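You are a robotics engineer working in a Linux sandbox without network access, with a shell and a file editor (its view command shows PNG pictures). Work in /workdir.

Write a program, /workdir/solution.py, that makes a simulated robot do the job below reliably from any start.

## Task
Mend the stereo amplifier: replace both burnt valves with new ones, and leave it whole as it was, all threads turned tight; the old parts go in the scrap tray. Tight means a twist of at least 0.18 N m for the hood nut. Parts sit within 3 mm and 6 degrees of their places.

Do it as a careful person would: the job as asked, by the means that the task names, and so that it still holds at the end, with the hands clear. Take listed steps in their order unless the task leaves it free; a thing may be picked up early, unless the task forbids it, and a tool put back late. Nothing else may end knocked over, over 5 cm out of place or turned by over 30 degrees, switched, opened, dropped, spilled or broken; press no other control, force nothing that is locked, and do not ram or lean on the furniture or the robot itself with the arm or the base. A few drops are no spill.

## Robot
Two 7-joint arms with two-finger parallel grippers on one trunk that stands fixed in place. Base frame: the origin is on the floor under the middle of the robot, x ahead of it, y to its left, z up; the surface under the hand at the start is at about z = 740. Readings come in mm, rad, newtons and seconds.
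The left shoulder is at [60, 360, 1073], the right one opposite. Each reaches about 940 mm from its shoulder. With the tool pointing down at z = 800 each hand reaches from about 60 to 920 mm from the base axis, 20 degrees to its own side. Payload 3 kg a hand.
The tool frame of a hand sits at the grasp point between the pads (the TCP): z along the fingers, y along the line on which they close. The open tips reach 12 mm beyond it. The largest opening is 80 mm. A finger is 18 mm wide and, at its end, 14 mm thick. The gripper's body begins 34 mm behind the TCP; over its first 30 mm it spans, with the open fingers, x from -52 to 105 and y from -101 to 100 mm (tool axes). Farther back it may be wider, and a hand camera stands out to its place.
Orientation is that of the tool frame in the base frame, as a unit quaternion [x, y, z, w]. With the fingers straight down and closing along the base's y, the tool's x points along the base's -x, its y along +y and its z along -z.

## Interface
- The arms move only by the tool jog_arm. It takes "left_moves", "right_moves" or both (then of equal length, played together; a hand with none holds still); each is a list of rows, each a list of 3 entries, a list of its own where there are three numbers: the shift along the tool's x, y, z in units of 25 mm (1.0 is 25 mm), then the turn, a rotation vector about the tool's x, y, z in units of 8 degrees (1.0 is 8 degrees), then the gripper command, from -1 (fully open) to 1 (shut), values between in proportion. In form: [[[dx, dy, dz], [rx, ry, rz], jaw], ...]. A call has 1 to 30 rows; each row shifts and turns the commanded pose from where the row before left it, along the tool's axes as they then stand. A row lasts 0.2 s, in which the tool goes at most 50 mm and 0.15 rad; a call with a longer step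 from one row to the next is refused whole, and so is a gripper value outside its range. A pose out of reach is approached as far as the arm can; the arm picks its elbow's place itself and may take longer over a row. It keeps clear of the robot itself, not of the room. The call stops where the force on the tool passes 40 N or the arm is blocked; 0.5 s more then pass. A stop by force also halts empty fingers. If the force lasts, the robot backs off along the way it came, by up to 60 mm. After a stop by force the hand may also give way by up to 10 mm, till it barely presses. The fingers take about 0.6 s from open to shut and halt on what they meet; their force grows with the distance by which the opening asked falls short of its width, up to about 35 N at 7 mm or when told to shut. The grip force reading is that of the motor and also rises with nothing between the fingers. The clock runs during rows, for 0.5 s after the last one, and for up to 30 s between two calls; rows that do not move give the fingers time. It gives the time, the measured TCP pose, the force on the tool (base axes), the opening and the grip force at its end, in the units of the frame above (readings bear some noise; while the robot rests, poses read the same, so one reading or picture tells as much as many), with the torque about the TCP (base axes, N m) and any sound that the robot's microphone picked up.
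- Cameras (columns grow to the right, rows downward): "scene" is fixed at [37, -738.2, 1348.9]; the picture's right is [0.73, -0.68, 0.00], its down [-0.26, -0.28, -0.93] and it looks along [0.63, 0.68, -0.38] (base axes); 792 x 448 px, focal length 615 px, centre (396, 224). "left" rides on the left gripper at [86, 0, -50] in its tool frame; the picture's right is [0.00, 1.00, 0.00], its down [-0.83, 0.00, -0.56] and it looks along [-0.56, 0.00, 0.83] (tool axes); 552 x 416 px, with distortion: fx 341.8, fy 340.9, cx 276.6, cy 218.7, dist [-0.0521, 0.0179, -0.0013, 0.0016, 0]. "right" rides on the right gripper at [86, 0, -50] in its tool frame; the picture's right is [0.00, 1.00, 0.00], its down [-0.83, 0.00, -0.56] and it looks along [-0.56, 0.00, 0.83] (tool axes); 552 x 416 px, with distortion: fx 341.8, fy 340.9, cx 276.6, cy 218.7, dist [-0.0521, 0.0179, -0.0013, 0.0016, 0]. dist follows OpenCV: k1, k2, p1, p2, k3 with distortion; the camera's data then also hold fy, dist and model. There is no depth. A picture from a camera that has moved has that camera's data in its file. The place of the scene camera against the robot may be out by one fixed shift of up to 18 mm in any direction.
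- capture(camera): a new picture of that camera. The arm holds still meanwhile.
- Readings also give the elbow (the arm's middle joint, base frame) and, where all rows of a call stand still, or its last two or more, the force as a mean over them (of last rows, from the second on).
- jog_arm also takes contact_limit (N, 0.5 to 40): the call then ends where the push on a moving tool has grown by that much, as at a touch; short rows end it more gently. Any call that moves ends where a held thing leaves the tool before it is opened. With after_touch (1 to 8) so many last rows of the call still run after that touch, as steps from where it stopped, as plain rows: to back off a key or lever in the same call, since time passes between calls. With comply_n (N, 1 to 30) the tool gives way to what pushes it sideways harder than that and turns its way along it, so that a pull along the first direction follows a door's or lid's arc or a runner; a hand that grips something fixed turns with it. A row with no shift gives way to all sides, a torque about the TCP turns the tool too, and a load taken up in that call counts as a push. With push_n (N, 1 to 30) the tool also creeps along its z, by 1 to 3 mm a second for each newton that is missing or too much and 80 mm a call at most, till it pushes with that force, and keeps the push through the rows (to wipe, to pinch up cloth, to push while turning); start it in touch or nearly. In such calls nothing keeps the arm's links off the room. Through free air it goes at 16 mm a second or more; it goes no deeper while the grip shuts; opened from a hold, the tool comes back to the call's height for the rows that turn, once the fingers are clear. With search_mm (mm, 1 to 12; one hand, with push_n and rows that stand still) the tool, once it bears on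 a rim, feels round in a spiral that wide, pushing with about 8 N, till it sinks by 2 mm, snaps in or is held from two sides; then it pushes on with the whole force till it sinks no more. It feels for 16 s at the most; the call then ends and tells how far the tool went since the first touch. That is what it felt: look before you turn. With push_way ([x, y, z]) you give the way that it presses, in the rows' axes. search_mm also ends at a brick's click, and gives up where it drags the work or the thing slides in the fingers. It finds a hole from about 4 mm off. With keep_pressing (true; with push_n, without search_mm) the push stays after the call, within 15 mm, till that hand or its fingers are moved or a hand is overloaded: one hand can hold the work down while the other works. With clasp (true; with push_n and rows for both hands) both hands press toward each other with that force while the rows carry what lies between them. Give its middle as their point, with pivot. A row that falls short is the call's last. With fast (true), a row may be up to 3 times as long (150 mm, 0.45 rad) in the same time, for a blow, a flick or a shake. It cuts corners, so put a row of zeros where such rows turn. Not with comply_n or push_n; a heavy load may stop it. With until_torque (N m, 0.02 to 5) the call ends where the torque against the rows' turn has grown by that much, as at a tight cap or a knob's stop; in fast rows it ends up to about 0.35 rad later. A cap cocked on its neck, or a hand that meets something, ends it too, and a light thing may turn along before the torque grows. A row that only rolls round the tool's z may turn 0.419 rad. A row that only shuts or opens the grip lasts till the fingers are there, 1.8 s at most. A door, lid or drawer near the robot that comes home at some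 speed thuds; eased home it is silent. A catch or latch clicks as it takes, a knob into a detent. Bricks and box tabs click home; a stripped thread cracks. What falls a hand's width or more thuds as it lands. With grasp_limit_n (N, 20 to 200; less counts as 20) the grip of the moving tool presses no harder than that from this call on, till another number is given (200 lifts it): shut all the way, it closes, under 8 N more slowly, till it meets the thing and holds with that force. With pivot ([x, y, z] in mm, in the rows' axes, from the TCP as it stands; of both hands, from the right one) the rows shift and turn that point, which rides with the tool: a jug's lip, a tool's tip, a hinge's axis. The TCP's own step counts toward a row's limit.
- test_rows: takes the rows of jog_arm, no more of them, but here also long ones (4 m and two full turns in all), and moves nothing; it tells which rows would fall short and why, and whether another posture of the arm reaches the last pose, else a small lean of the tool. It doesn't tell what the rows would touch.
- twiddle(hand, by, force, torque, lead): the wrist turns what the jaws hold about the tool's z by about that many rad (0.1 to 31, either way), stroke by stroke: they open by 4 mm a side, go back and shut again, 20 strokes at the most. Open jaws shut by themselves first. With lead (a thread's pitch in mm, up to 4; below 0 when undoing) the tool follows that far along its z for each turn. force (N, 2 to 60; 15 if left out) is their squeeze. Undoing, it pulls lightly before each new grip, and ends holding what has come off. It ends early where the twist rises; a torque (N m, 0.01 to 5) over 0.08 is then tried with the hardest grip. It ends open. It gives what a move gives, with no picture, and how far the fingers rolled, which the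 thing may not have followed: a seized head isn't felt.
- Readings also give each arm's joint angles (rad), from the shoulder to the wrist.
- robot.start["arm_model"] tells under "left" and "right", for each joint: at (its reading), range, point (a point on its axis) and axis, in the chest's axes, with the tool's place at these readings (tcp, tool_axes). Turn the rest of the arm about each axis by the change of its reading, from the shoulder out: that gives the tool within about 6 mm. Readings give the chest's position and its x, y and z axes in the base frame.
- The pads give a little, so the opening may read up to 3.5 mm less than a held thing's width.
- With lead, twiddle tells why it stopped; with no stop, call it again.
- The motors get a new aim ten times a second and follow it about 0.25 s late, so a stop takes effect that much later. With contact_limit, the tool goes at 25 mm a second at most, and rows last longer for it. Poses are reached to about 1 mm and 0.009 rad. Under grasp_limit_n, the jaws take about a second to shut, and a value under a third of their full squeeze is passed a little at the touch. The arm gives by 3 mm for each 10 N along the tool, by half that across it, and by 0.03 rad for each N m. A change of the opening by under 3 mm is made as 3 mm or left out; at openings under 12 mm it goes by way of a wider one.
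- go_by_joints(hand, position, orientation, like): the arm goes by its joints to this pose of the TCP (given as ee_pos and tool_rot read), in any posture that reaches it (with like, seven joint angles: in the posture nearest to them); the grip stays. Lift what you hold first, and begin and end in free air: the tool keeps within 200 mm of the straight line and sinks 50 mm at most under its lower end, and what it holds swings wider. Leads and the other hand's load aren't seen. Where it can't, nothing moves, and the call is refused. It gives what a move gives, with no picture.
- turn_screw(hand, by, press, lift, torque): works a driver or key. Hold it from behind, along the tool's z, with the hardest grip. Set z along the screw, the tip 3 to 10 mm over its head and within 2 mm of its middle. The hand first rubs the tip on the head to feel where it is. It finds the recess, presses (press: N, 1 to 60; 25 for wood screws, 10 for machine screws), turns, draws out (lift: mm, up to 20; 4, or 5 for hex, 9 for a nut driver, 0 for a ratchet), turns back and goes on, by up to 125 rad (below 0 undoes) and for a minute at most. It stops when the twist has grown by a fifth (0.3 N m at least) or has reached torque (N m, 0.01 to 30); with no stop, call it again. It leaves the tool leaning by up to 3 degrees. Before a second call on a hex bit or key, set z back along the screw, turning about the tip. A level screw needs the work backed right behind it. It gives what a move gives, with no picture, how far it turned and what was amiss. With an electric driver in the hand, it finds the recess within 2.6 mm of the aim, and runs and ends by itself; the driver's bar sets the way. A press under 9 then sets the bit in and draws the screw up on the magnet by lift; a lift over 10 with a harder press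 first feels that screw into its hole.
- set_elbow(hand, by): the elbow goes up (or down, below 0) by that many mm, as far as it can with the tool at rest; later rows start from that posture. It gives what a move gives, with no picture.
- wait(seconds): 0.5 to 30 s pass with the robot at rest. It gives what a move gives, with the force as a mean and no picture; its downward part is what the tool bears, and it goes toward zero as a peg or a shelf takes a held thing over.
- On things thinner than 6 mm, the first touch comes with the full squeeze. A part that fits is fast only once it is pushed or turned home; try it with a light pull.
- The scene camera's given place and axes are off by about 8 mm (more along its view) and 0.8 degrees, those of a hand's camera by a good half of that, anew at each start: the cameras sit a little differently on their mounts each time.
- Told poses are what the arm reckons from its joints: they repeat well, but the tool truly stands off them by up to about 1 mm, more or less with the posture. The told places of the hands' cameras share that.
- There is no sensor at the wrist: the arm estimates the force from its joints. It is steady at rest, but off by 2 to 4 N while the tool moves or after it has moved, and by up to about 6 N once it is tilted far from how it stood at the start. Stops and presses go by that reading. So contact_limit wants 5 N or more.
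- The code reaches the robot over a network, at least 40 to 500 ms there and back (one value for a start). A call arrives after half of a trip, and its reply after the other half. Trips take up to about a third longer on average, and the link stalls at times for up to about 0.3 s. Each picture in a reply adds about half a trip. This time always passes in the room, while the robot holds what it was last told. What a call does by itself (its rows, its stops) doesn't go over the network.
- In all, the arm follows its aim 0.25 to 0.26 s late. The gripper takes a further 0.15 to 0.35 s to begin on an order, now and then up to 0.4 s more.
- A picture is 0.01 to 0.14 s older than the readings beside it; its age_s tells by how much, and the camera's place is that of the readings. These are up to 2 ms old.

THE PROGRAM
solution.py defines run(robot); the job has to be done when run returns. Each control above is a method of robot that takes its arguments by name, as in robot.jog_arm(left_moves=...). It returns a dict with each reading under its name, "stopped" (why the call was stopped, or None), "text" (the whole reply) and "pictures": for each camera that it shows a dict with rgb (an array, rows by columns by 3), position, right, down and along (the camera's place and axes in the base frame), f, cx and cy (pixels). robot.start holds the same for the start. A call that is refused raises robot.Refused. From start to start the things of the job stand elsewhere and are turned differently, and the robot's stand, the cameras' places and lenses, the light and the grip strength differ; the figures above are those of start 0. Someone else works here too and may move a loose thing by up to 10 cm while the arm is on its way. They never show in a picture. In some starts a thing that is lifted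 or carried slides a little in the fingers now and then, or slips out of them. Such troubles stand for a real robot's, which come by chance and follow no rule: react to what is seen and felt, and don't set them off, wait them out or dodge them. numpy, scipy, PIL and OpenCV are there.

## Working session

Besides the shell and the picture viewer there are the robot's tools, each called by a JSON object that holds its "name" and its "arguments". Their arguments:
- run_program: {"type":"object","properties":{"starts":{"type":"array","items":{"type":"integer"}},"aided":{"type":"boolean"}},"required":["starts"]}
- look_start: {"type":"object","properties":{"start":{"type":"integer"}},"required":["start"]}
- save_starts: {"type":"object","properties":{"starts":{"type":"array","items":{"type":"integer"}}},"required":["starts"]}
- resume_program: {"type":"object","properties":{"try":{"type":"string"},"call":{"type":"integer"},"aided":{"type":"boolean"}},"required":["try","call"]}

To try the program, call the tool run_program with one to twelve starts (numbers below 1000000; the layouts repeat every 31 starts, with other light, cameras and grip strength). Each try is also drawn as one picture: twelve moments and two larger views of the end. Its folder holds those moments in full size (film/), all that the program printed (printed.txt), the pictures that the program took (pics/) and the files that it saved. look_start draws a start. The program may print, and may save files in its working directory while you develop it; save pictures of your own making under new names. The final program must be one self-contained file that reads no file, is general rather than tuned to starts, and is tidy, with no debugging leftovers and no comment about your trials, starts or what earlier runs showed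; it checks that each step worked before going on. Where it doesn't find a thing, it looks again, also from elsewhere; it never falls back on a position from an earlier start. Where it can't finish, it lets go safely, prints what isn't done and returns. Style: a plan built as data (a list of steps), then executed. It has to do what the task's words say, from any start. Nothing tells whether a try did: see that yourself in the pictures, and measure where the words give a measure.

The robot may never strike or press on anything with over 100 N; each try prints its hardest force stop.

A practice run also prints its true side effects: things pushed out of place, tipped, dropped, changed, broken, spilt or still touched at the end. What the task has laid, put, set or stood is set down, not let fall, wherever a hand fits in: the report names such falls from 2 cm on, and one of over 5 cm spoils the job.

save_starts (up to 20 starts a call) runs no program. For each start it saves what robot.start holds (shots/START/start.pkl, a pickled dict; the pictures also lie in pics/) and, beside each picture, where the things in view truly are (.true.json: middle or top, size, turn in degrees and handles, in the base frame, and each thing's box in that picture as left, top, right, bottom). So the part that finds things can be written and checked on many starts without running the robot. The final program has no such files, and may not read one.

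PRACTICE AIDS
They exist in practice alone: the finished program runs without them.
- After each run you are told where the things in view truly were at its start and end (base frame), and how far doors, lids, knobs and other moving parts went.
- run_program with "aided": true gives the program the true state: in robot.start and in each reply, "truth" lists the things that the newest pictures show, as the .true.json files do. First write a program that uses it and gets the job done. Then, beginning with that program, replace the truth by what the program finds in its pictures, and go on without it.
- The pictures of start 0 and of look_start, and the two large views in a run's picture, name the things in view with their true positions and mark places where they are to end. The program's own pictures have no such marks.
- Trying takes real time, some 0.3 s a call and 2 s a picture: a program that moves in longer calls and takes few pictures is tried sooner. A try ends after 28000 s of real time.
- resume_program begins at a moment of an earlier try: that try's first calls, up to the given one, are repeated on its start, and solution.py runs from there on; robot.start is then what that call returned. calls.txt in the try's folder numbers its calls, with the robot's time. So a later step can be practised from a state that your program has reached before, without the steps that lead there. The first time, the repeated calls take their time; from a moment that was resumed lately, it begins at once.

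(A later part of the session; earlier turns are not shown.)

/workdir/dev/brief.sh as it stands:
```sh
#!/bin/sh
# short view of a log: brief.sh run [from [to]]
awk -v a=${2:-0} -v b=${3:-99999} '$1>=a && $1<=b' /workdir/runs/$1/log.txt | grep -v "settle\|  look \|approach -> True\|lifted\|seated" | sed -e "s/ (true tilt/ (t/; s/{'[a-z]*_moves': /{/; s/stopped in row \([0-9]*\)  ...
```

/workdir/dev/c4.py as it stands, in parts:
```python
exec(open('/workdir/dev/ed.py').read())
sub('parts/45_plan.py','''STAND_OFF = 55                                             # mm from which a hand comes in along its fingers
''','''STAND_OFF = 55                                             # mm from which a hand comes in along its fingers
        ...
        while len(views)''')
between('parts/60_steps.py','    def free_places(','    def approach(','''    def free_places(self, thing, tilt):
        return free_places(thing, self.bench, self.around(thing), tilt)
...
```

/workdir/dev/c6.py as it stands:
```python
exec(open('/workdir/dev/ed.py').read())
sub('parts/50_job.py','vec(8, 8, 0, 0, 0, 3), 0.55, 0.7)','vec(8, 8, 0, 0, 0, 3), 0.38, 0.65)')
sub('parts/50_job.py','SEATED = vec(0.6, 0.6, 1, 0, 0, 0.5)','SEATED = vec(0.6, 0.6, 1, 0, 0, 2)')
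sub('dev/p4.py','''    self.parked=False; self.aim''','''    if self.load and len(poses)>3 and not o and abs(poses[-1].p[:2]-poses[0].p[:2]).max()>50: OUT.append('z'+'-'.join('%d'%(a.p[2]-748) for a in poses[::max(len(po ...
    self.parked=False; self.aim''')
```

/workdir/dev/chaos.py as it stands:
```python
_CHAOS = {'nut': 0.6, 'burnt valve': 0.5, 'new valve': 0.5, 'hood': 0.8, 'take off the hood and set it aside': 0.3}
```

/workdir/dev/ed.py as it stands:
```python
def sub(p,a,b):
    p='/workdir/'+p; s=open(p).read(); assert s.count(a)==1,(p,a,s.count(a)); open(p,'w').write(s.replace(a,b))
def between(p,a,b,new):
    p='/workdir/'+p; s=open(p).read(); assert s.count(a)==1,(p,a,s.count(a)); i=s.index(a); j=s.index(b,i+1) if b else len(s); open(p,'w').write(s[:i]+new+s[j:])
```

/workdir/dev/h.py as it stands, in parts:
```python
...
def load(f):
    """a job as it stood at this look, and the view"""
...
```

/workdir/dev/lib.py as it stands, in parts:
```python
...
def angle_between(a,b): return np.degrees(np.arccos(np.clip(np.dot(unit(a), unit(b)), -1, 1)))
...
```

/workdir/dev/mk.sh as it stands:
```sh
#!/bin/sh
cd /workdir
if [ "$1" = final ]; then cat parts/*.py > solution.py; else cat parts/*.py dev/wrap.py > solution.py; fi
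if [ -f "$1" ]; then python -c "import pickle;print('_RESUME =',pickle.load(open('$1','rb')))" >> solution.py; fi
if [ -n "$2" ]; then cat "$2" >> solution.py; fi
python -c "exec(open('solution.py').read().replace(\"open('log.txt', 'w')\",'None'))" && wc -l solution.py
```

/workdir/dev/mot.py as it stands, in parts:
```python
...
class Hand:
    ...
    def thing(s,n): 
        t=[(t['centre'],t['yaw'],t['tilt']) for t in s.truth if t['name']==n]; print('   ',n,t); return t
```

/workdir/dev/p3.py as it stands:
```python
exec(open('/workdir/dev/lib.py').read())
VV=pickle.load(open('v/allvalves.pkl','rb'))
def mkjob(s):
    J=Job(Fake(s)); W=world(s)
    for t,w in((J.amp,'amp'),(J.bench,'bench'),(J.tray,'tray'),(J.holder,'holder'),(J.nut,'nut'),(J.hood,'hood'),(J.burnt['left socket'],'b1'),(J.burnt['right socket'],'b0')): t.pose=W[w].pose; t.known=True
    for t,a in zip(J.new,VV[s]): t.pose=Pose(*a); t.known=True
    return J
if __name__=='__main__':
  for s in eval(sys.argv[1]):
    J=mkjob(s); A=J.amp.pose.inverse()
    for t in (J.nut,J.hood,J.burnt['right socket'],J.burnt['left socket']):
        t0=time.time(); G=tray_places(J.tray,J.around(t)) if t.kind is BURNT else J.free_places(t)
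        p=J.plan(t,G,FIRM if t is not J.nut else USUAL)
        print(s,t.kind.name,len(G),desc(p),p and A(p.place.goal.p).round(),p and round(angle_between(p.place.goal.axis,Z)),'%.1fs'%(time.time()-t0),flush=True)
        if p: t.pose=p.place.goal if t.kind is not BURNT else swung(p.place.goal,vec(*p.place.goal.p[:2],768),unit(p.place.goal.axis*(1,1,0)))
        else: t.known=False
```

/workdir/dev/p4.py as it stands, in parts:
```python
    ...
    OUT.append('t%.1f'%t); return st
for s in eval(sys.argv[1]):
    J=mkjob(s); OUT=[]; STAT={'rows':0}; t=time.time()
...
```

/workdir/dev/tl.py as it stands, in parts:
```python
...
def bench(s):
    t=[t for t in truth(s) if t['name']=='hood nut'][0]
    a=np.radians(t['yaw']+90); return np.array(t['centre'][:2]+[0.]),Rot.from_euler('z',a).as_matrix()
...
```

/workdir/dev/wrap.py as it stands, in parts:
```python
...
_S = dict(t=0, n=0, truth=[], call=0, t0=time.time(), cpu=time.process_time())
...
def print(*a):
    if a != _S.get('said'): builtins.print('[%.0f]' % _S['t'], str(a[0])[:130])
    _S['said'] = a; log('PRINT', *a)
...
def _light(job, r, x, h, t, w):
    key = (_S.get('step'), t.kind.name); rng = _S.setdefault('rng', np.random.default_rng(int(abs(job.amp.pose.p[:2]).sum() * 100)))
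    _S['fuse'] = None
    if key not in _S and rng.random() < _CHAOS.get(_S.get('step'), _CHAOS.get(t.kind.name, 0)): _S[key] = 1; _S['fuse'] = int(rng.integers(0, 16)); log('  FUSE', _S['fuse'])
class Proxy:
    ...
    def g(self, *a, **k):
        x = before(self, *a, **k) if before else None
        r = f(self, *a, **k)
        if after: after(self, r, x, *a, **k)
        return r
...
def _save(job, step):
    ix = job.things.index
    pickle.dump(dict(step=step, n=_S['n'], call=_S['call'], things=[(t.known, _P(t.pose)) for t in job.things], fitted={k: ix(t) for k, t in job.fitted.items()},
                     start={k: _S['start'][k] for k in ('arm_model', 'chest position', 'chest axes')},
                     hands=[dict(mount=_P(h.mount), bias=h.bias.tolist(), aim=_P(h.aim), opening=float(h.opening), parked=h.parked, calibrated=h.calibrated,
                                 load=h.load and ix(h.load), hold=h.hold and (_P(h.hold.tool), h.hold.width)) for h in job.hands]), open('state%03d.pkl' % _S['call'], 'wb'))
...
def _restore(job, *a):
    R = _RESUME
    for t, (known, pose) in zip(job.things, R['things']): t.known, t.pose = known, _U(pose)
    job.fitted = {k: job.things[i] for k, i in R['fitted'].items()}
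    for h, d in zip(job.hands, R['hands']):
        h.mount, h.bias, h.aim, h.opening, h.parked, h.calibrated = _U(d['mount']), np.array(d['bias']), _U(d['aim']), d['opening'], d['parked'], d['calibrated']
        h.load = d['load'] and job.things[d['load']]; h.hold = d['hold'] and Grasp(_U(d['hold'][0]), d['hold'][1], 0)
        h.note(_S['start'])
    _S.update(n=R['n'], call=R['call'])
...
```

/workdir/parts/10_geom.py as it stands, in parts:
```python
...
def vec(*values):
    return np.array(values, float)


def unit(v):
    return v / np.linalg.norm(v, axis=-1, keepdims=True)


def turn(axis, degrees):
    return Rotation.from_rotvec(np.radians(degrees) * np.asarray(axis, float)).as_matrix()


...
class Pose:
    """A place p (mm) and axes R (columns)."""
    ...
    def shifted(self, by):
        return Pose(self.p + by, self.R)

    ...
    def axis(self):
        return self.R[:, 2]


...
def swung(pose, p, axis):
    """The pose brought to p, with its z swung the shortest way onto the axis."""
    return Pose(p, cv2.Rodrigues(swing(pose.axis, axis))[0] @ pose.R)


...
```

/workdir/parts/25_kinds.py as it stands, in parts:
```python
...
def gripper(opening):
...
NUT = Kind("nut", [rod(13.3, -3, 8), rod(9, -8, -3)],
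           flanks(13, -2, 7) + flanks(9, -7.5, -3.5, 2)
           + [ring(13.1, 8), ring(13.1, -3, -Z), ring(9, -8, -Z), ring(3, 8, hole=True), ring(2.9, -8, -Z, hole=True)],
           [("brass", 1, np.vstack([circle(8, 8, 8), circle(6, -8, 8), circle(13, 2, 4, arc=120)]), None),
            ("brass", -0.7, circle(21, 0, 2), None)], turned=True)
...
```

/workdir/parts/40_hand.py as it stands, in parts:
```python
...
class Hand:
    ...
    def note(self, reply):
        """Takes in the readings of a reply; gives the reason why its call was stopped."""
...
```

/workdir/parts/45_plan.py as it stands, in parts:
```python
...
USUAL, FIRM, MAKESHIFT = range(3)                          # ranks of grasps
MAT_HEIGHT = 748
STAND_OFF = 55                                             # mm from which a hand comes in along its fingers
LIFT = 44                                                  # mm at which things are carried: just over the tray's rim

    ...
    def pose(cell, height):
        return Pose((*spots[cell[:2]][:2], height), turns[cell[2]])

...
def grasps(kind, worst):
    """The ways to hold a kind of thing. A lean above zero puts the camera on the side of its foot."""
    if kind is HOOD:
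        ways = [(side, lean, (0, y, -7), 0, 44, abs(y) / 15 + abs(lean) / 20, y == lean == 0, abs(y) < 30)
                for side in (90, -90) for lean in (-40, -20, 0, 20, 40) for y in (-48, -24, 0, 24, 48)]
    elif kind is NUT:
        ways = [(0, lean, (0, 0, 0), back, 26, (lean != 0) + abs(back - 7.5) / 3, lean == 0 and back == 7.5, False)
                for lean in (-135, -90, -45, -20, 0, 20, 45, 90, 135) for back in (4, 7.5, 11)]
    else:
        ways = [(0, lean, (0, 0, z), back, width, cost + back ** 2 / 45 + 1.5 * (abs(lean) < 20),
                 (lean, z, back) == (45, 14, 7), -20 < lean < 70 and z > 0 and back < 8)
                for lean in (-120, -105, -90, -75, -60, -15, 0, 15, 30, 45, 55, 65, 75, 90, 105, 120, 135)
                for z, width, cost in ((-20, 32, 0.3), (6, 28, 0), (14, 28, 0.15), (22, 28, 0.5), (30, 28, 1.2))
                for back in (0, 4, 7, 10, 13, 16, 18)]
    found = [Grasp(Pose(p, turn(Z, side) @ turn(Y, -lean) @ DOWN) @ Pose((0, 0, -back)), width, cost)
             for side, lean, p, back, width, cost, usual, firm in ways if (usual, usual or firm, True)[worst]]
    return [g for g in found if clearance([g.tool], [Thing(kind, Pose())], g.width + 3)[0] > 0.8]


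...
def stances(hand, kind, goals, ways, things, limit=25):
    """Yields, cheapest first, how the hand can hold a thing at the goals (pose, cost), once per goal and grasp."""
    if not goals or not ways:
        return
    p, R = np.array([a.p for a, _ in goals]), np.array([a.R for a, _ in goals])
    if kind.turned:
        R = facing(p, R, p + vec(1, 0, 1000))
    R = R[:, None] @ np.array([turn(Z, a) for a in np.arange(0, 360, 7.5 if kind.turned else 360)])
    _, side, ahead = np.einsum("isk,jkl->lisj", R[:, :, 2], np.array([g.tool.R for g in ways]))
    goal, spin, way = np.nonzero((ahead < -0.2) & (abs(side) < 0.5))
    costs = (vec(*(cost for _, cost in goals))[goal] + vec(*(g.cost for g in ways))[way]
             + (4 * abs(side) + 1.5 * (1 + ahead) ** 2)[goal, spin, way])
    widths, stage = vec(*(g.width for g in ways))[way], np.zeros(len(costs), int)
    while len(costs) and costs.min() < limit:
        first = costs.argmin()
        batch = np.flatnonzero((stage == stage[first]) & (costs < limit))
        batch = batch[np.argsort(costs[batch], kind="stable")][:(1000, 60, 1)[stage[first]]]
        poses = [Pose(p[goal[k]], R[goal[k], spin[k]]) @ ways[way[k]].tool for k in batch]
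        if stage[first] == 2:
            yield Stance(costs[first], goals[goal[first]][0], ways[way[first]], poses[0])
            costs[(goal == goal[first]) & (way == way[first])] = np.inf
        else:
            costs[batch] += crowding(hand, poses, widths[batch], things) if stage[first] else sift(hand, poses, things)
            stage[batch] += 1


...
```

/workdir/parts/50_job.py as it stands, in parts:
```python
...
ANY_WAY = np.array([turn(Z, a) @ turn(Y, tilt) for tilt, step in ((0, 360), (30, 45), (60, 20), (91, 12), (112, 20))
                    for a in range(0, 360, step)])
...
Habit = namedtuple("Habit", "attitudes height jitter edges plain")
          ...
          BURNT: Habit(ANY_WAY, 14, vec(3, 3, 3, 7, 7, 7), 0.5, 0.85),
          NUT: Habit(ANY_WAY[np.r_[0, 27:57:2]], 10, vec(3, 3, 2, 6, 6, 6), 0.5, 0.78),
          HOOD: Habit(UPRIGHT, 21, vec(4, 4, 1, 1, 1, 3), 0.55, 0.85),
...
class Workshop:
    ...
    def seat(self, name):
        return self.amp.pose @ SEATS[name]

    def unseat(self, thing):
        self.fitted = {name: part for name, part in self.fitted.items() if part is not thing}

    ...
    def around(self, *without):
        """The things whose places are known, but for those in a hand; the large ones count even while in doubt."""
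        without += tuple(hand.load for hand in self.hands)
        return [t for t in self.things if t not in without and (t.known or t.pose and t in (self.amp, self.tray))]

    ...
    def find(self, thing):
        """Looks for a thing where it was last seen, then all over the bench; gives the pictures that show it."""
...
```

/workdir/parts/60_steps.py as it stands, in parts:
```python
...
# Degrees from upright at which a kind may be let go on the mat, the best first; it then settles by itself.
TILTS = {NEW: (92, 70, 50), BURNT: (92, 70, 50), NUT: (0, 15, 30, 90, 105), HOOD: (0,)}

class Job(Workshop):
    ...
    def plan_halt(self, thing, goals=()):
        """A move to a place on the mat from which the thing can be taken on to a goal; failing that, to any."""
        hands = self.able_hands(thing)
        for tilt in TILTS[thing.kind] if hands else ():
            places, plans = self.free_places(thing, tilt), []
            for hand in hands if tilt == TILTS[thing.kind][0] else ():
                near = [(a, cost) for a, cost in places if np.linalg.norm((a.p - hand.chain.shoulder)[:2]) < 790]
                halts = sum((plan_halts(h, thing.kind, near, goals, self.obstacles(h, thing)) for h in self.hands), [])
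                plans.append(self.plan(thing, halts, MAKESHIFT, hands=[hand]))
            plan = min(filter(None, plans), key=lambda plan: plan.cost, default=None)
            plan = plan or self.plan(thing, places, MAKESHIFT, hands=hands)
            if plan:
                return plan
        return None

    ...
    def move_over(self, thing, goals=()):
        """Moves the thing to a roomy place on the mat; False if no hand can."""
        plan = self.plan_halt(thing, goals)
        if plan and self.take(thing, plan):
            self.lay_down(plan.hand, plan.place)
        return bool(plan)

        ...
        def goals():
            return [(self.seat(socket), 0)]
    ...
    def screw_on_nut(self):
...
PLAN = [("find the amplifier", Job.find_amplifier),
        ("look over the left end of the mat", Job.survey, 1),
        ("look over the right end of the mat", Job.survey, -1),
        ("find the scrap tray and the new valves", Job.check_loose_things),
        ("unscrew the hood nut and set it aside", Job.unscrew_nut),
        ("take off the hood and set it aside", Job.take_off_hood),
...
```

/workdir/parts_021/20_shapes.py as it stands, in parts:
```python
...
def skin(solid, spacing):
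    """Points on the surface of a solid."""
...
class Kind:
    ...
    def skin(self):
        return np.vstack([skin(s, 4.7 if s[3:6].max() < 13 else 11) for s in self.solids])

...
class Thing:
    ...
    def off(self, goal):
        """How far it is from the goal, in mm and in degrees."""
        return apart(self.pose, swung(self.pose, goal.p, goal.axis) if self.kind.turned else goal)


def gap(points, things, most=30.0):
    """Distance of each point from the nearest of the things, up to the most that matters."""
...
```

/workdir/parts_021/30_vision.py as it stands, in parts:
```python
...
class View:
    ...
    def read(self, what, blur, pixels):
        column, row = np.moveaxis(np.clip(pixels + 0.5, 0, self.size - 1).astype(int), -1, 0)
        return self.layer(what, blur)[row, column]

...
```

```bash
cd /workdir; W=190 dev/brief.sh 023_start21 320 720 | grep -v "seen amp\|seen tray" | head -70
```

```text
 360.4 seen nut [ 811.6 -241.3 758.2] tilt 0.0 dir -106 ERR [-0.4 -1.3 2.2] (t 0 yaw -95.0) moved 0.8 mm 0.0 deg
 365.8 #95 jog_arm {10, 'contact_limit': 8} [ 812.2 -249.2 768.3] F [0.8 0.5 1.8] w 47.6 | @10 TOUCH
 367.7 PRINT While trying to upset the nut: the hand met something on its way to the nut.
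 367.7 move_over nut [ 811.6 -241.3 758.2] tilt 0.0 dir -106 ERR [-0.4 -1.3 2.2] (t 0 yaw -95.0)
 367.7 move_over -> False
 367.7 move_over nut [ 811.6 -241.3 758.2] tilt 0.0 dir -106 ERR [-0.4 -1.3 2.2] (t 0 yaw -95.0)
 367.7 move_over -> False
 367.7 move_over nut [ 811.6 -241.3 758.2] tilt 0.0 dir -106 ERR [-0.4 -1.3 2.2] (t 0 yaw -95.0)
 367.7 move_over -> False
 367.7 move_over nut [ 811.6 -241.3 758.2] tilt 0.0 dir -106 ERR [-0.4 -1.3 2.2] (t 0 yaw -95.0)
 367.7 move_over -> False
 367.7 move_over nut [ 811.6 -241.3 758.2] tilt 0.0 dir -106 ERR [-0.4 -1.3 2.2] (t 0 yaw -95.0)
 367.7 move_over -> False
 367.7 move_over nut [ 811.6 -241.3 758.2] tilt 0.0 dir -106 ERR [-0.4 -1.3 2.2] (t 0 yaw -95.0)
 367.7 move_over -> False
 367.7 STEP screw the hood nut on tight #96
 367.7 FIND nut [ 811.6 -241.3 758.2] tilt 0.0 dir -106 ERR [-0.4 -1.3 2.2] (t 0 yaw -95.0)
 407.7 sight 1.06 nut [ 811.7 -240.2 755.7] tilt 0.0 dir -110 ERR [-0.3 -0.2 -0.3] (t 0 yaw -95.0)
 407.7 seen nut [ 811.7 -240.2 755.7] tilt 0.0 dir -110 ERR [-0.3 -0.2 -0.3] (t 0 yaw -95.0) 
 407.7 approach right nut [ 811.7 -240.2 755.7] tilt 0.0 dir -110 ERR [-0.3 -0.2 -0.3] (t 0 yaw -95.0) lean 0 cost 0.3 [0. 0. 7.5]
 414.0 seen nut [ 811.2 -241.7 757.7] tilt 0.0 dir -110 ERR [-0.8 -1.7 1.7] (t 0 yaw -95.0) moved 2.6 mm 0.0 deg
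 419.0 #111 jog_arm {10, 'contact_limit': 8} [ 811.4 -239.5 764.3] F [-1.2 0.2 1.9] w 47.6 | None | 
 422.6 hover right [652.7 -49.1 887.5] cost 0.3
 428.0 seen nut [653. -49.2 910.5] tilt 0.1 dir -86 ERR [-1. -1.2 0.5] (t 0 yaw -84.0) moved 1.3 mm 0.0 deg
 429.8 hover -> [0.3 0.2 1.4] 0.1 deg
 432.5 #120 jog_arm {9, 'contact_limit': 5} [653.6 -47.7 895.7] F [0.7 0.8 0.9] w 24.5 | @9 TOUCH
 474.6 #121 twiddle {'hand': 'right', 'by': 12, 'force': 25, 'lead': np.float64(1.0), 'torque': 0.3} [653.8 -46.8 892.7] F [-1.1 0.6 2.1] w 38.6 | None | 12.008
 476.5 approach right nut [653.1 -49.1 885.8] tilt 0.1 dir -86 ERR [-0.9 -1.1 0.8] (t 0 yaw -51.0) lean 0 cost 0.0 [0. 0. 7.5]
 485.0 seen nut [653. -49.4 886.1] tilt 0.1 dir -86 ERR [-1. -1.4 1.1] (t 0 yaw -51.0) moved 0.2 mm 0.0 deg
 489.8 #129 jog_arm {10, 'contact_limit': 8} [653.6 -47.4 892.7] F [0.5 0.1 2.6] w 47.6 | None | 
 555.5 #130 twiddle {'hand': 'right', 'by': 31, 'force': 25, 'lead': np.float64(1.0), 'torque': 0.3} [653.8 -47.7 889.9] F [-0.8 -0.5 1.3] w 41.2 | None | 18.85
 557.4 approach right nut [653. -49.4 883.1] tilt 0.1 dir -86 ERR [-1. -1.4 1.1] (t 0 yaw -51.0) lean 0 cost 0.0 [0. 0. 7.5]
 566.8 seen nut [653.1 -49.2 883. ] tilt 0.1 dir -86 ERR [-0.9 -1.2 1. ] (t 0 yaw -51.0) moved 0.0 mm 0.0 deg
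 571.6 #138 jog_arm {10, 'contact_limit': 8} [653.2 -48. 889.3] F [0.1 0.7 0.5] w 48.3 | None | 
 610.9 #139 twiddle {'hand': 'right', 'by': 31, 'force': 25, 'lead': np.float64(1.0), 'torque': 0.3} [653.9 -47.5 887.7] F [-2.1 -1.3 1.4] w 41.0 | the twist at the wrist rose to the torque 
 614.2 seen nut [652.9 -49.5 882.5] tilt 1.8 dir -152 ERR [-1.1 -1.5 1.5] (t 0 yaw -105.0) moved 0.8 mm 1.7 deg
 614.2 STEP take the hands clear #142
 620.0 PRINT The amplifier is mended.
```

```bash
cd /workdir; grep -v settle runs/023_start21/log.txt | head -12 | cut -c1-220; ls runs/023_start21/a*.jpg | head -3
```

```text
   0.0 STEP upset the nut #88
   0.0  move_over nut [ 811.3 -241.6  757.6] tilt 0.0 dir -106 ERR [-0.7 -1.6  1.6] (true tilt 0 yaw -95.0)
   0.0  approach right nut [ 811.3 -241.6  757.6] tilt 0.0 dir -106 ERR [-0.7 -1.6  1.6] (true tilt 0 yaw -95.0) lean -45 cost 3.7 [5.3 0.  5.3]
 360.4   look 16 right #93 [ 810.1 -287.4  802.9] axis [  0  71 -71] w 47.6 q [-0.2  1.1  0.2  1.1  0.7  1.1  1.1]
 360.4    seen nut [ 811.6 -241.3  758.2] tilt 0.0 dir -106 ERR [-0.4 -1.3  2.2] (true tilt 0 yaw -95.0) moved 0.8 mm 0.0 deg
 365.8    #95 jog_arm {'right_moves': 10, 'contact_limit': 8} [ 812.2 -249.2  768.3] F [0.8 0.5 1.8] w 47.6 q [-0.1  1.2  0.2  1.1  0.7  1.1  1.1] | stopped in row 10 (right hand): the force on the tool changed by as muc
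 367.7 PRINT While trying to upset the nut: the hand met something on its way to the nut.
 367.7  move_over nut [ 811.6 -241.3  758.2] tilt 0.0 dir -106 ERR [-0.4 -1.3  2.2] (true tilt 0 yaw -95.0)
 367.7   move_over -> False
 367.7  move_over nut [ 811.6 -241.3  758.2] tilt 0.0 dir -106 ERR [-0.4 -1.3  2.2] (true tilt 0 yaw -95.0)
 367.7   move_over -> False
 367.7  move_over nut [ 811.6 -241.3  758.2] tilt 0.0 dir -106 ERR [-0.4 -1.3  2.2] (true tilt 0 yaw -95.0)
runs/023_start21/a016.jpg
runs/023_start21/a017.jpg
runs/023_start21/a018.jpg
```

```bash
cd /workdir; cat > /tmp/t.py <<'E'
exec(open('/workdir/dev/h.py').read())
J,v=load('runs/023_start21/v016.pkl')
tool=v.tool@Pose(STAND_OFF*Z)
print(tool.p, tool.R, J.tray.pose.p, J.bench.pose.p)
G=gripper(48)
for t in J.around(J.nut):
    d=gap(tool(G.skin),[t]); 
    if d.min()<20: print(t.kind.name,d.min(),G.skin[d.argmin()])
q=tool.shifted(vec(1,-2,5))
print([ (a['name'],a.get('centre')) for a in v.truth])
E
python /tmp/t.py; sed -n 's/^\(9[3-6] .*\)/\1/p' runs/023_start21/calls.txt
```

```text
[ 809.97 -248.38  764.18] [[ 0.    1.   -0.  ]
 [ 0.7   0.    0.71]
 [ 0.71 -0.   -0.7 ]] [ 678.31 -328.84  747.56] [707.56 -48.2  748.48]
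bench 2.5892917190429756 [-6.5 38.  12. ]
tray 2.7106765186556885 [-30.   -69.11 -48.  ]
[('valve hood', [654.0, -48.0, 862.0]), ('new valve', [609.0, 231.0, 764.0]), ('new valve', [655.0, 126.0, 764.0]), ('hood nut', [812.0, -240.0, 756.0]), ('burnt valve', [654.0, -6.0, 834.0]), ('burnt valve', [654.0, -90.0, 834.0]), ('scrap', None), ('scrap tray', [679.0, -328.0, 765.0]), ('kit board', [719.0, -263.0, 604.0]), ('kit board', [709.0, -48.0, 744.0]), ('stereo amplifier', [682.0, -48.0, 817.0]), ('teal mailer right front ear', [577.0, 2.0, 601.0]), ('valve leaflet', [1174.0, -48.0, 873.0])]
93 360.6 s capture
94 362.6 s jog_arm
95 365.8 s jog_arm
96 367.7 s jog_arm
```

View /workdir/runs/023_start21/a016.jpg

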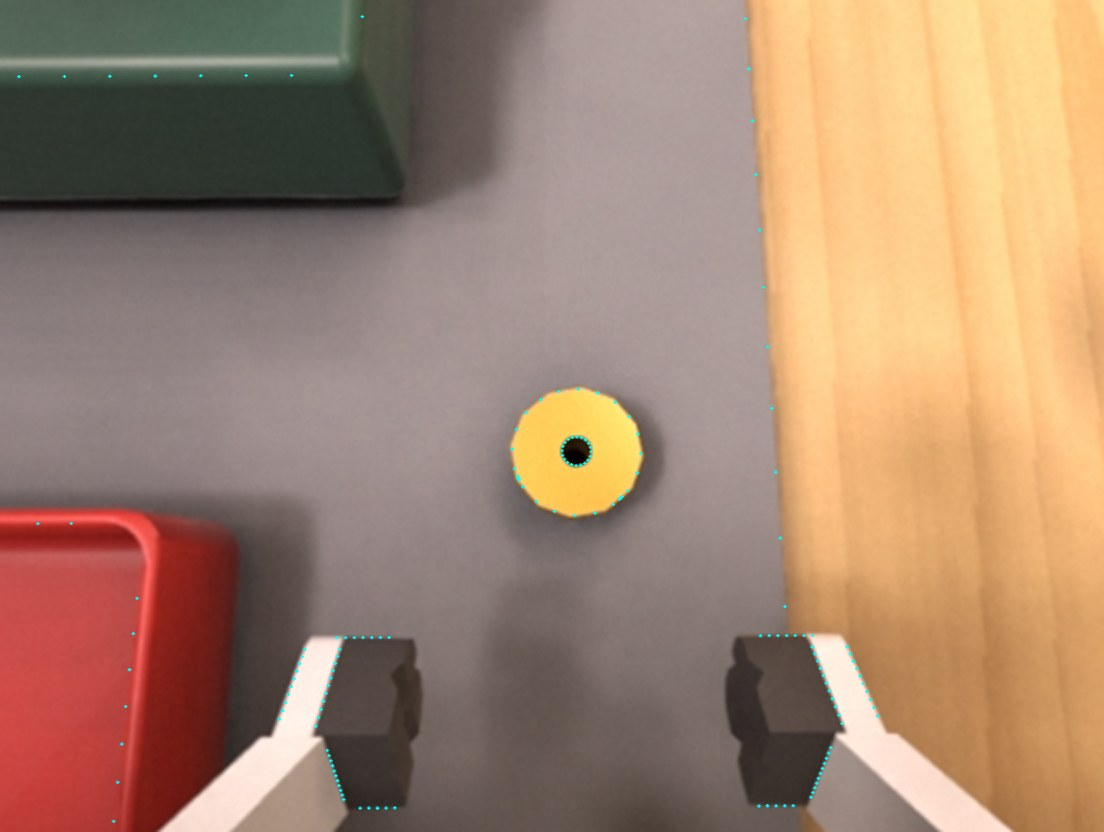

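```bash
cd /workdir; python - <<'E'
exec(open('/workdir/dev/ed.py').read())
sub('parts/60_steps.py',"NUT: (0, 15, 30, 90, 105)","NUT: (0, 15, 30, 90, 105, 180)")
s=open('dev/p4.py').read(); i=s.index("for s in eval(sys.argv[1]):")
open('dev/mock.py','w').write(s[:i])
open('dev/p4.py','w').write("exec(open('/workdir/dev/mock.py').read())\n"+s[i:])
open('dev/p7.py','w').write('''exec(open('/workdir/dev/mock.py').read())
lowered=_low
_t=Job.track
def track(self,thing,views,spread,frame=None):
    if thing.kind is NUT and frame is None and STAT.get('laid') is thing:
        STAT['laid']=None; a=thing.pose.axis; OUT.append('T%.0f'%angle_between(a,Z))
        thing.pose=swung(thing.pose,vec(*thing.pose.p[:2],756),Z*np.sign(a[2])) if abs(a[2])>.7 else swung(thing.pose,vec(*thing.pose.p[:2],761),unit(a*(1,1,0)))
    return True
Job.track=track
for s in eval(sys.argv[1]):
    J=mkjob(s); OUT=[]; STAT={'rows':0}; t=time.time(); rng=np.random.default_rng(s); J.unseat(J.nut)
    for v in J.new: v.known=False
    for h in J.hands: h.calibrated=True
    while True:
        p=vec(rng.uniform(-40,170),rng.choice((-1,1))*rng.uniform(100,260),8); p[2]+=48*(abs(p[1])<117 and p[0]<40)
        J.nut.pose=J.amp.pose@Pose(p,turn(X,180)); g=gap(J.nut.pose(NUT.skin),J.around(J.nut),5.).min()
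        if -1<g<1: break
    try: J.screw_on_nut()
    except Trouble as e: OUT.append(f'TROUBLE {e}')
    print(s,p.round(),'%.0fs'%(time.time()-t),*[o for o in OUT if o[0] not in 'z'],flush=True)
''')
E
export OMP_NUM_THREADS=1; (timeout 560 python dev/p7.py 'range(0,31,4)' > /tmp/a.txt 2>&1 & timeout 560 python dev/p7.py 'range(2,31,4)' > /tmp/b.txt 2>&1; wait); cat /tmp/a.txt /tmp/b.txt
```

```text
0 [ -37. -230.    8.] 0s TROUBLE no grip on the nut was found
4 [158. 256.   8.] 172s nut:l135/3.2 >[-65, -176]9.0 T90 nut:r-90/2.6 >[159, -368]6.8 T30 nut:r0/0.1
8 [  29. -151.    8.] 0s TROUBLE no grip on the nut was found
12 [ -2. 156.   8.] 138s nut:l135/3.8 >[-65, -352]10.1 T90 nut:r-90/3.7 >[159, -368]7.9 T30 nut:r0/0.1
16 [  33. -199.    8.] 0s TROUBLE no grip on the nut was found
20 [  70. -165.    8.] 0s TROUBLE no grip on the nut was found
24 [ 29. 192.   8.] 0s TROUBLE no grip on the nut was found
28 [ 139. -223.    8.] 0s TROUBLE no grip on the nut was found
2 [  15. -230.    8.] 0s TROUBLE no grip on the nut was found
6 [ 73. 159.   8.] 145s nut:l135/2.8 >[-65, -256]8.9 T90 nut:r-90/3.7 >[159, -368]7.9 T30 nut:r0/0.1
10 [ 161. -233.    8.] 0s TROUBLE no grip on the nut was found
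14 [135. 212.   8.] 138s nut:l135/2.8 >[-65, -368]9.8 T90 nut:r-90/2.6 >[159, -368]6.6 T30 nut:r0/0.1
18 [  44. -145.    8.] 0s TROUBLE no grip on the nut was found
```

```bash
cd /workdir; python - <<'E'
exec(open('/workdir/dev/ed.py').read())
sub('parts/45_plan.py',"for lean in (-135, -90, -45, -20, 0, 20, 45, 90, 135) for back","for lean in (-160, -135, -90, -45, -20, 0, 20, 45, 90, 135, 160, 180) for back")
E
export OMP_NUM_THREADS=1; (timeout 575 python dev/p7.py '[0,8,16,20]' > /tmp/a.txt 2>&1 & timeout 575 python dev/p7.py '[2,10,18,28]' > /tmp/b.txt 2>&1; wait); cat /tmp/a.txt /tmp/b.txt
```

```text
0 [ -37. -230.    8.] 142s nut:r-160/4.7 >[-65, 192]7.6 T105 nut:l-90/2.2 >[-65, 352]6.3 T30 nut:l0/0.1
2 [  15. -230.    8.] 295s nut:r160/4.3 >[-65, 304]15.0 T105 nut:r-90/2.7 >[-65, 352]6.6 T30 nut:l0/0.7
```

```bash
cd /workdir; export OMP_NUM_THREADS=1; cat > /tmp/t.py <<'E'
import sys; sys.argv=['x','[]']
exec(open('/workdir/dev/p7.py').read())
J=mkjob(8); J.unseat(J.nut)
for v in J.new: v.known=False
J.nut.pose=J.amp.pose@Pose((29,-151,8),turn(X,180))
_p=plan_move
def plan_move(h,t,goals,ways,things,limit=25):
    t0=time.time(); r=_p(h,t,goals,ways,things,limit); print(h.name,len(goals),len(ways),goals and round(angle_between(goals[0][0].axis,Z)),r and r.cost,'%.1f'%(time.time()-t0),flush=True); return r
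_h=plan_halts
def plan_halts(*a):
    t0=time.time(); r=_h(*a); print('halts',len(r),'%.1f'%(time.time()-t0)); return r
J.plan_halt(J.nut,[(J.seat('hood nut').shifted(6*Z),0)])
E
timeout 500 python /tmp/t.py
```

```text
left 1 36 180 None 0.1
right 1 36 180 2.1725983051793394 0.4
halts 4 1.0
halts 40 4.3
right 44 36 0 None 0.3
right 278 36 0 None 0.3
right 4721 36 15 None 0.3
right 4722 36 30 None 0.3
right 5033 36 90 None 19.0
right 5026 36 105 6.291277945558532 19.5
```

```bash
cd /workdir; python - <<'E'
exec(open('/workdir/dev/ed.py').read())
between('parts/45_plan.py',"    _, side, ahead = np.einsum(","    widths, stage =",'''    ups = np.einsum("isk,jkl->isjl", R[:, :, 2], np.array([g.tool.R for g in ways]))       # z in the tool's axes
    heights = p[:, 2, None, None] + R[:, :, 2] @ np.array([g.tool.p for g in ways]).T
    _, side, ahead = np.moveaxis(ups, -1, 0)
    fits = (ahead < -0.2) & (abs(side) < 0.5)
    fits[fits] = heights[fits] + (ups[fits] @ OUTPOSTS.T).min(1) > MAT_HEIGHT - 6
    goal, spin, way = np.nonzero(fits)
    costs = (vec(*(cost for _, cost in goals))[goal] + vec(*(g.cost for g in ways))[way]
             + 4 * abs(side[fits]) + 1.5 * (1 + ahead[fits]) ** 2)
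''')
sub('parts/45_plan.py',"LIFT = 44 ","OUTPOSTS = vec((108, 0, -50), (-52, 0, -47), *product((-21, 21), (-93, 93), [-34]))        # corners of the gripper's body\nLIFT = 44 ")
E
export OMP_NUM_THREADS=1; timeout 500 python /tmp/t.py;  (timeout 500 python dev/p7.py '[0,8,16,20,24]' > /tmp/a.txt 2>&1 & timeout 500 python dev/p7.py '[2,10,18,28,4]' > /tmp/b.txt 2>&1; wait); cat /tmp/a.txt /tmp/b.txt
```

```text
left 1 36 180 None 0.1
right 1 36 180 2.1725983051793394 0.4
halts 4 1.1
halts 40 4.8
right 44 36 0 None 0.2
right 278 36 0 None 0.2
right 4721 36 15 None 0.3
right 4722 36 30 None 0.3
right 5033 36 90 None 0.4
right 5026 36 105 6.291277945558532 1.6
0 [ -37. -230.    8.] 28s nut:r-160/4.7 >[-65, 192]7.6 T105 nut:l-90/2.2 >[-65, 352]6.3 T30 nut:l0/0.1
8 [  29. -151.    8.] 72s nut:r-160/4.8 >[143, -368]6.3 T105 nut:r-135/1.5 >[143, -368]2.1 T90 nut:r-135/1.5 >[143, -368]2.1 T90 nut:r-135/1.5 >[143, -368]2.1 T90 nut:r-135/1.5 >[143, -368]2.1 T90 nut:r-135/1.5 >[143, -368]2.1 T90 nut:r-135/1.5 >[143, -368]2.1 T90 nut:r-135/1.5 >[143, -368]2.1 T90 TROUBLE no grip on the nut was found
16 [  33. -199.    8.] 106s nut:l180/2.8 >[143, -192]3.2 T180 nut:r-160/2.2 >[175, -192]2.8 T105 nut:r90/1.0 >[175, -192]1.0 T90 nut:l-90/2.7 >[175, 176]6.9 T30 nut:l0/0.1
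20 [  70. -165.    8.] 27s nut:r-160/4.6 >[-65, 192]6.6 T105 nut:l-90/2.7 >[-65, 352]6.9 T30 nut:l0/0.1
24 [ 29. 192.   8.] 25s nut:l-160/4.4 >[-65, 352]5.9 T105 nut:l45/1.3 >[-65, 352]1.7 T15 nut:l0/0.1
2 [  15. -230.    8.] 80s nut:r180/2.6 >[159, -224]3.0 T180 nut:r135/2.8 >[159, -224]2.9 T105 nut:r-90/2.2 >[159, -352]5.9 T30 nut:r0/0.1
10 [ 161. -233.    8.] 87s nut:r-160/2.3 >[143, -368]3.6 T105 nut:r-135/1.5 >[143, -368]2.2 T90 nut:r-135/1.5 >[143, -368]2.2 T90 nut:r-135/1.5 >[143, -368]2.2 T90 nut:r-135/1.5 >[143, -368]2.2 T90 nut:r-135/1.5 >[143, -368]2.2 T90 nut:r-135/1.5 >[143, -368]2.2 T90 nut:r-135/1.5 >[143, -368]2.2 T90 TROUBLE no grip on the nut was found
18 [  44. -145.    8.] 18s nut:r-160/6.0 >[175, -240]6.7 T105 nut:r45/4.0 >[175, -240]4.2 T15 nut:r0/0.3
28 [ 139. -223.    8.] 32s nut:r-160/2.2 >[175, -336]3.1 T105 nut:r45/4.2 >[175, -336]4.4 T15 nut:r0/0.1
4 [158. 256.   8.] 55s nut:l135/3.2 >[159, 256]3.4 T105 nut:l-90/3.3 >[-65, 352]7.8 T30 nut:l0/0.4
```

```bash
cd /workdir; python - <<'E'
exec(open('/workdir/dev/ed.py').read())
sub('parts/60_steps.py',"""            plan = plan or self.plan(thing, places, MAKESHIFT, hands=hands)
""","""            elsewhere = [(a, cost) for a, cost in places if max(thing.off(a) / vec(120, 60)) > 1]
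            plan = plan or self.plan(thing, elsewhere, MAKESHIFT, hands=hands)
""")
E
export OMP_NUM_THREADS=1; (timeout 560 python dev/p7.py '[8,1,3,5,7,9,11]' > /tmp/a.txt 2>&1 & timeout 560 python dev/p7.py '[10,13,15,17,19,21,26]' > /tmp/b.txt 2>&1; wait); cat /tmp/a.txt /tmp/b.txt
```

```text
8 [  29. -151.    8.] 40s nut:r-160/4.8 >[143, -368]6.3 T105 nut:r90/1.5 >[143, -368]2.1 T90 nut:r-90/2.9 >[143, -368]6.5 T30 nut:r0/0.6
1 [159. 150.   8.] 57s nut:l135/3.0 >[175, 176]3.2 T105 nut:l-135/1.8 >[111, 352]2.6 T90 nut:l-90/2.2 >[-65, 352]6.7 T30 nut:l0/0.2
3 [ -22. -228.    8.] 66s nut:r180/3.4 >[159, -224]3.8 T180 nut:r-160/2.2 >[175, -336]3.1 T105 nut:r45/4.1 >[175, -336]4.2 T15 nut:r0/0.1
5 [ 129. -182.    8.] 31s nut:r-160/2.2 >[175, -336]3.3 T105 nut:r45/4.8 >[175, -336]5.2 T15 nut:r0/0.1
7 [ 91. 224.   8.] 45s nut:l135/2.9 >[111, 224]3.1 T105 nut:l-90/3.2 >[-65, 352]8.0 T30 nut:l0/0.2
9 [143. 197.   8.] 51s nut:l135/3.0 >[159, 192]3.1 T105 nut:l-135/3.0 >[95, 352]3.7 T90 nut:l-90/2.2 >[-49, 368]6.9 T30 nut:l0/0.1
11 [-13. 196.   8.] 68s nut:l-160/4.4 >[-65, 272]6.2 T105 nut:l45/2.0 >[-65, 352]2.6 T15 nut:l0/0.2
10 [ 161. -233.    8.] 48s nut:r-160/2.3 >[143, -368]3.6 T105 nut:r90/1.5 >[143, -368]2.2 T90 nut:r-90/2.7 >[143, -368]6.7 T30 nut:r0/0.7
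13 [142. 230.   8.] 57s nut:l-160/2.2 >[175, 224]2.8 T105 nut:l-90/2.2 >[175, 224]5.6 T30 nut:l0/0.1
15 [105. 155.   8.] 49s nut:l135/2.9 >[127, 208]3.2 T105 nut:l90/1.0 >[127, 208]1.1 T90 nut:l-90/2.2 >[-65, 352]7.0 T30 nut:l0/0.2
17 [ 137. -189.    8.] 33s nut:r-160/2.5 >[159, -368]3.7 T105 nut:r90/1.7 >[143, -368]2.4 T90 nut:r-90/2.8 >[143, -368]6.4 T30 nut:r0/0.7
19 [  48. -144.    8.] 33s nut:r-160/5.0 >[159, -336]6.2 T105 nut:r45/3.9 >[159, -336]4.0 T15 nut:r0/0.1
21 [ 124. -214.    8.] 57s nut:r-160/2.2 >[175, -368]3.3 T105 nut:r90/1.0 >[175, -368]1.0 T90 nut:r-90/2.7 >[175, -368]6.2 T30 nut:r0/0.1
26 [ 110. -230.    8.] 42s nut:r-160/5.6 >[127, -368]8.3 T105 nut:r-135/2.2 >[-65, 192]4.8 T90 nut:l-90/2.2 >[-65, 352]6.3 T30 nut:l0/0.1
```

```bash
cd /workdir; cat > dev/flip.py <<'E'
def _upset(job):
    keep = TILTS[NUT]
    try:
        for _ in range(7):
            if not job.nut.known: job.find(job.nut)
            if job.nut.pose.axis[2] < -0.9: break
            TILTS[NUT] = (180, 165, 150, 90, 75, 0)
            job.move_over(job.nut)
    finally: TILTS[NUT] = keep
    job.nut.known = False
PLAN[5:11] = [("upset the nut", _upset)]
E
python - <<'E'
exec(open('/workdir/dev/ed.py').read())
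sub('dev/wrap.py',"bias=h.bias.tolist(), aim","bias=h.bias.tolist(), offset=h.offset.tolist(), aim")
sub('dev/wrap.py',"        h.note(_S['start'])","        h.offset = np.array(d.get('offset', (0., 0, 0))); h.note(_S['start'])")
E
dev/mk.sh runs/021_start21/state088.pkl dev/flip.py
```

```text
1762 solution.py
```

{"name": "resume_program", "arguments": {"try": "021_start21", "call": 88, "aided": true}}

```text
start 21: the program ran to its end; ended at 864 s after 187 calls; force stops 0; side effects: none; picture: runs/024_start21/film.png
truly, at the start (base frame, mm): valve hood middle [654.0, -48.0, 862.0], turned -90.0 degrees; new valve middle [604.0, 237.0, 764.0], turned -134.0 degrees; new valve middle [649.0, 121.0, 764.0], turned -47.0 degrees; hood nut middle [654.0, -48.0, 881.0], turned -90.0 degrees; burnt valve middle [654.0, -6.0, 834.0], turned -90.0 degrees; burnt valve middle [654.0, -90.0, 834.0], turned -90.0 degrees; scrap top [679.0, -328.0, 752.0], turned -90.0 degrees; valve holder middle [669.0, 212.0, 758.0], turned -90.0 degrees; scrap tray middle [679.0, -328.0, 765.0], turned -90.0 degrees; stereo amplifier middle [682.0, -48.0, 817.0], turned -90.0 degrees; kit board middle [709.0, -48.0, 744.0], turned -90.0 degrees
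truly, at the end (base frame, mm): valve hood middle [654.0, -48.0, 862.0], turned -90.0 degrees; new valve middle [609.0, 231.0, 764.0], turned -49.0 degrees; new valve middle [655.0, 126.0, 764.0], turned 38.0 degrees; hood nut middle [654.0, -48.0, 881.0], turned -111.0 degrees; burnt valve middle [654.0, -6.0, 834.0], turned -90.0 degrees; burnt valve middle [654.0, -90.0, 834.0], turned -90.0 degrees; scrap top [679.0, -328.0, 752.0], turned -90.0 degrees
truly, parts that move: teal mailer right front ear turns from 90 (shut) to 0 (open) degrees: -0 at the start, -0 to -0 on the way, -0 at the end; teal mailer front wall turns from 90 (shut) to 0 (open) degrees: 0 at the start, 0 to 0 on the way, 0 at the end; teal mailer left front ear turns from 90 (shut) to 0 (open) degrees: -0 at the start, -0 to -0 on the way, -0 at the end
[864] The amplifier is mended.
robot 864 s, real 869 s, cpu 104 s, 275 calls, 41 looks
```

```bash
cd /workdir; W=170 dev/brief.sh 024_start21 0 720 | grep -v "seen amp\|seen tray\|hover\|move_over\|None |" | head -60
```

```text
 0.0 STEP upset the nut #88
 0.0 approach right nut [ 811.3 -241.6 757.6] tilt 0.0 dir -106 ERR [-0.7 -1.6 1.6] (t 0 yaw -95.0) lean 20 cost 1.4 [-2.6 0. 7. ]
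 338.5 seen nut [ 811.1 -242. 757.4] tilt 0.0 dir -106 ERR [-0.9 -2. 1.4] (t 0 yaw -95.0) moved 0.5 mm 0.0 deg
 354.5 seen nut [ 827.6 -416. 803.6] tilt 74.0 dir -110 ERR [-0.4 -2. 0.6] (t 74 yaw 125.0) moved 0.9 mm 1.6 deg
 360.5 #105 jog_arm {12, 'contact_limit': 5} [ 826. -420.9 765.7] F [ 0.4 -0.2 1.8] w 24.6 | @12 TOUCH
 361.4 release nut [ 827.4 -416.3 761.3] tilt 75.1 dir -110 ERR [-0.6 -1.3 0.3] (t 75 yaw 127.0) w 24.6
 366.0 seen nut [ 826.2 -418.9 761.4] tilt 90.0 dir -110 ERR [-0.8 -1.9 1.4] (t 90 yaw 160.0) moved 2.8 mm 14.9 deg
 366.0 approach right nut [ 826.2 -418.9 761.4] tilt 90.0 dir -110 ERR [-0.8 -1.9 1.4] (t 90 yaw 160.0) lean -90 cost 1.0 [7.5 0. 0. ]
 380.9 seen nut [ 826.1 -418.8 761.1] tilt 90.0 dir -110 ERR [-0.9 -1.8 1.1] (t 90 yaw 160.0) moved 0.3 mm 0.2 deg
 394.2 seen nut [ 828. -415.6 805.1] tilt 89.1 dir 170 ERR [-1. -1.6 1.1] (t 90 yaw 80.0) moved 0.6 mm 0.7 deg
 400.2 #127 jog_arm {12, 'contact_limit': 5} [ 830.6 -415. 767.5] F [0.8 1.7 2.6] w 24.2 | @12 TOUCH
 401.2 release nut [ 829.2 -416.3 761.2] tilt 89.8 dir 170 ERR [-0.8 -1.3 0.2] (t 91 yaw 81.0) w 24.2
 405.8 seen nut [ 829.3 -416. 760.7] tilt 90.0 dir 170 ERR [-1.7 -1. 0.7] (t 90 yaw 80.0) moved 0.6 mm 0.6 deg
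 405.8 approach right nut [ 829.3 -416. 760.7] tilt 90.0 dir 170 ERR [-1.7 -1. 0.7] (t 90 yaw 80.0) lean 90 cost 2.8 [-11. 0. 0.]
 423.0 seen nut [ 829.6 -416.1 760.7] tilt 90.0 dir 170 ERR [-1.4 -1.1 0.7] (t 90 yaw 80.0) moved 0.4 mm 0.5 deg
 442.5 seen nut [ 828.1 -417.6 807. ] tilt 150.0 dir -109 ERR [-0.9 -1.6 1. ] (t 149 yaw -135.0) moved 0.6 mm 0.5 deg
 448.5 #150 jog_arm {12, 'contact_limit': 5} [ 826.3 -421.1 765.6] F [0.8 1.7 0.6] w 24.2 | @12 TOUCH
 449.4 release nut [ 828.3 -415.1 761.9] tilt 150.0 dir -109 ERR [-0.7 -1.1 0.9] (t 149 yaw -135.0) w 24.2
 454.0 seen nut [ 826.1 -420.9 757.8] tilt 180.0 dir 46 ERR [-0.9 -1.9 1.8] (t 180 yaw -132.0) moved 7.4 mm 30.0 deg
 454.0 STEP screw the hood nut on tight #155
 454.0 FIND nut [ 826.1 -420.9 757.8] tilt 180.0 dir 46 ERR [-0.9 -1.9 1.8] (t 180 yaw -132.0)
 465.4 sight 1.00 nut [ 825.6 -418. 753.5] tilt 18.3 dir -73 ERR [-1.4 1. -2.5] (t 180 yaw -132.0)
 465.4 seen nut [ 825.6 -418. 753.5] tilt 18.3 dir -73 ERR [-1.4 1. -2.5] (t 180 yaw -132.0) 
 465.4 approach right nut [ 825.6 -418. 753.5] tilt 18.3 dir -73 ERR [-1.4 1. -2.5] (t 180 yaw -132.0) lean -20 cost 2.2 [ 3.8 0. 10.3]
 481.6 seen nut [ 826.6 -420.6 757.1] tilt 180.0 dir 83 ERR [-0.4 -1.6 1.1] (t 180 yaw -132.0) moved 4.5 mm 161.7 deg
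 481.6 approach -> False
 481.6 approach right nut [ 826.6 -420.6 757.1] tilt 180.0 dir 83 ERR [-0.4 -1.6 1.1] (t 180 yaw -132.0) lean -160 cost 1.7 [ 2.6 0. -7. ]
 507.9 seen nut [ 826.1 -420.4 756.7] tilt 180.0 dir 83 ERR [-0.9 -1.4 0.7] (t 180 yaw -132.0) moved 0.6 mm 0.0 deg
 523.0 seen nut [ 828.1 -416.3 806.5] tilt 104.5 dir 70 ERR [-0.9 -1.3 0.5] (t 105 yaw 131.0) moved 0.5 mm 0.5 deg
 529.0 #185 jog_arm {12, 'contact_limit': 5} [ 827.4 -420.5 766. ] F [0.3 0.3 0.7] w 24.5 | @12 TOUCH
 530.0 release nut [ 828.7 -416.7 763.1] tilt 105.2 dir 70 ERR [-0.3 -1.7 1.1] (t 106 yaw 130.0) w 24.4
 534.6 seen nut [ 828.1 -420.2 760.9] tilt 90.0 dir 71 ERR [-0.9 -1.2 0.9] (t 90 yaw 161.0) moved 4.2 mm 15.2 deg
 534.6 approach right nut [ 828.1 -420.2 760.9] tilt 90.0 dir 71 ERR [-0.9 -1.2 0.9] (t 90 yaw 161.0) lean 90 cost 1.0 [-7.5 0. 0. ]
 557.6 seen nut [ 827.8 -420.5 761.1] tilt 90.0 dir 71 ERR [-1.2 -1.5 1.1] (t 90 yaw 161.0) moved 0.4 mm 0.0 deg
 570.1 seen nut [ 827.8 -415.9 804.4] tilt 90.0 dir 10 ERR [-1.2 -1.9 0.4] (t 90 yaw 100.0) moved 0.1 mm 0.1 deg
 576.2 #207 jog_arm {12, 'contact_limit': 5} [ 829.5 -413.7 767.3] F [ 0.9 -0.7 1.7] w 24.2 | @12 TOUCH
 577.1 release nut [ 827.9 -415.6 760.9] tilt 90.0 dir 10 ERR [-1.1 -1.6 0.9] (t 90 yaw 100.0) w 24.2
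 581.7 seen nut [ 827.9 -415.6 760.7] tilt 90.0 dir 10 ERR [-1.1 -1.6 0.7] (t 90 yaw 100.0) moved 0.2 mm 0.3 deg
 581.7 approach right nut [ 827.9 -415.6 760.7] tilt 90.0 dir 10 ERR [-1.1 -1.6 0.7] (t 90 yaw 100.0) lean -90 cost 4.4 [11. 0. 0.]
 606.9 seen nut [ 828.2 -415.4 761.2] tilt 90.0 dir 10 ERR [-0.8 -1.4 1.2] (t 90 yaw 100.0) moved 0.6 mm 0.2 deg
 627.2 seen nut [ 827. -415.7 803.6] tilt 29.8 dir 71 ERR [-1. -1.7 0.6] (t 30 yaw -129.0) moved 0.3 mm 0.4 deg
 633.1 #230 jog_arm {12, 'contact_limit': 5} [ 825.6 -423.2 764. ] F [1.2 1.5 0. ] w 24.3 | @12 TOUCH
 634.1 release nut [ 827.7 -415.4 760.2] tilt 29.8 dir 71 ERR [-1.3 -1.4 1.2] (t 30 yaw -129.0) w 24.3
 638.9 seen nut [ 826.2 -420.7 757.9] tilt 0.0 dir -118 ERR [-0.8 -1.7 1.9] (t 0 yaw -128.0) moved 5.9 mm 29.8 deg
 638.9 approach right nut [ 826.2 -420.7 757.9] tilt 0.0 dir -118 ERR [-0.8 -1.7 1.9] (t 0 yaw -128.0) lean 0 cost 0.0 [0. 0. 7.5]
 648.2 seen nut [ 825.6 -420.3 757.4] tilt 0.0 dir -118 ERR [-1.4 -1.3 1.4] (t 0 yaw -128.0) moved 0.9 mm 0.0 deg
 664.4 seen nut [654.3 -47.7 911.7] tilt 0.8 dir -106 ERR [-0.7 -0.7 0.7] (t 0 yaw -90.0) moved 1.1 mm 0.3 deg
 668.9 #251 jog_arm {9, 'contact_limit': 5} [653.6 -48.7 895.3] F [0. 0.7 2.3] w 24.8 | @9 TOUCH
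```

```bash
cd /workdir; python - <<'E'
exec(open('/workdir/dev/ed.py').read())
sub('parts/50_job.py',"NUT: Habit(ANY_WAY[np.r_[0, 27:57:2]], 10,","NUT: Habit(np.array([ANY_WAY[0], turn(X, 180), *ANY_WAY[27:57:2]]), 10,")
sub('dev/wrap.py',"rng.integers(0, 16)","rng.integers(0, 20)")
E
dev/mk.sh x dev/chaos.py
```

```text
1751 solution.py
```

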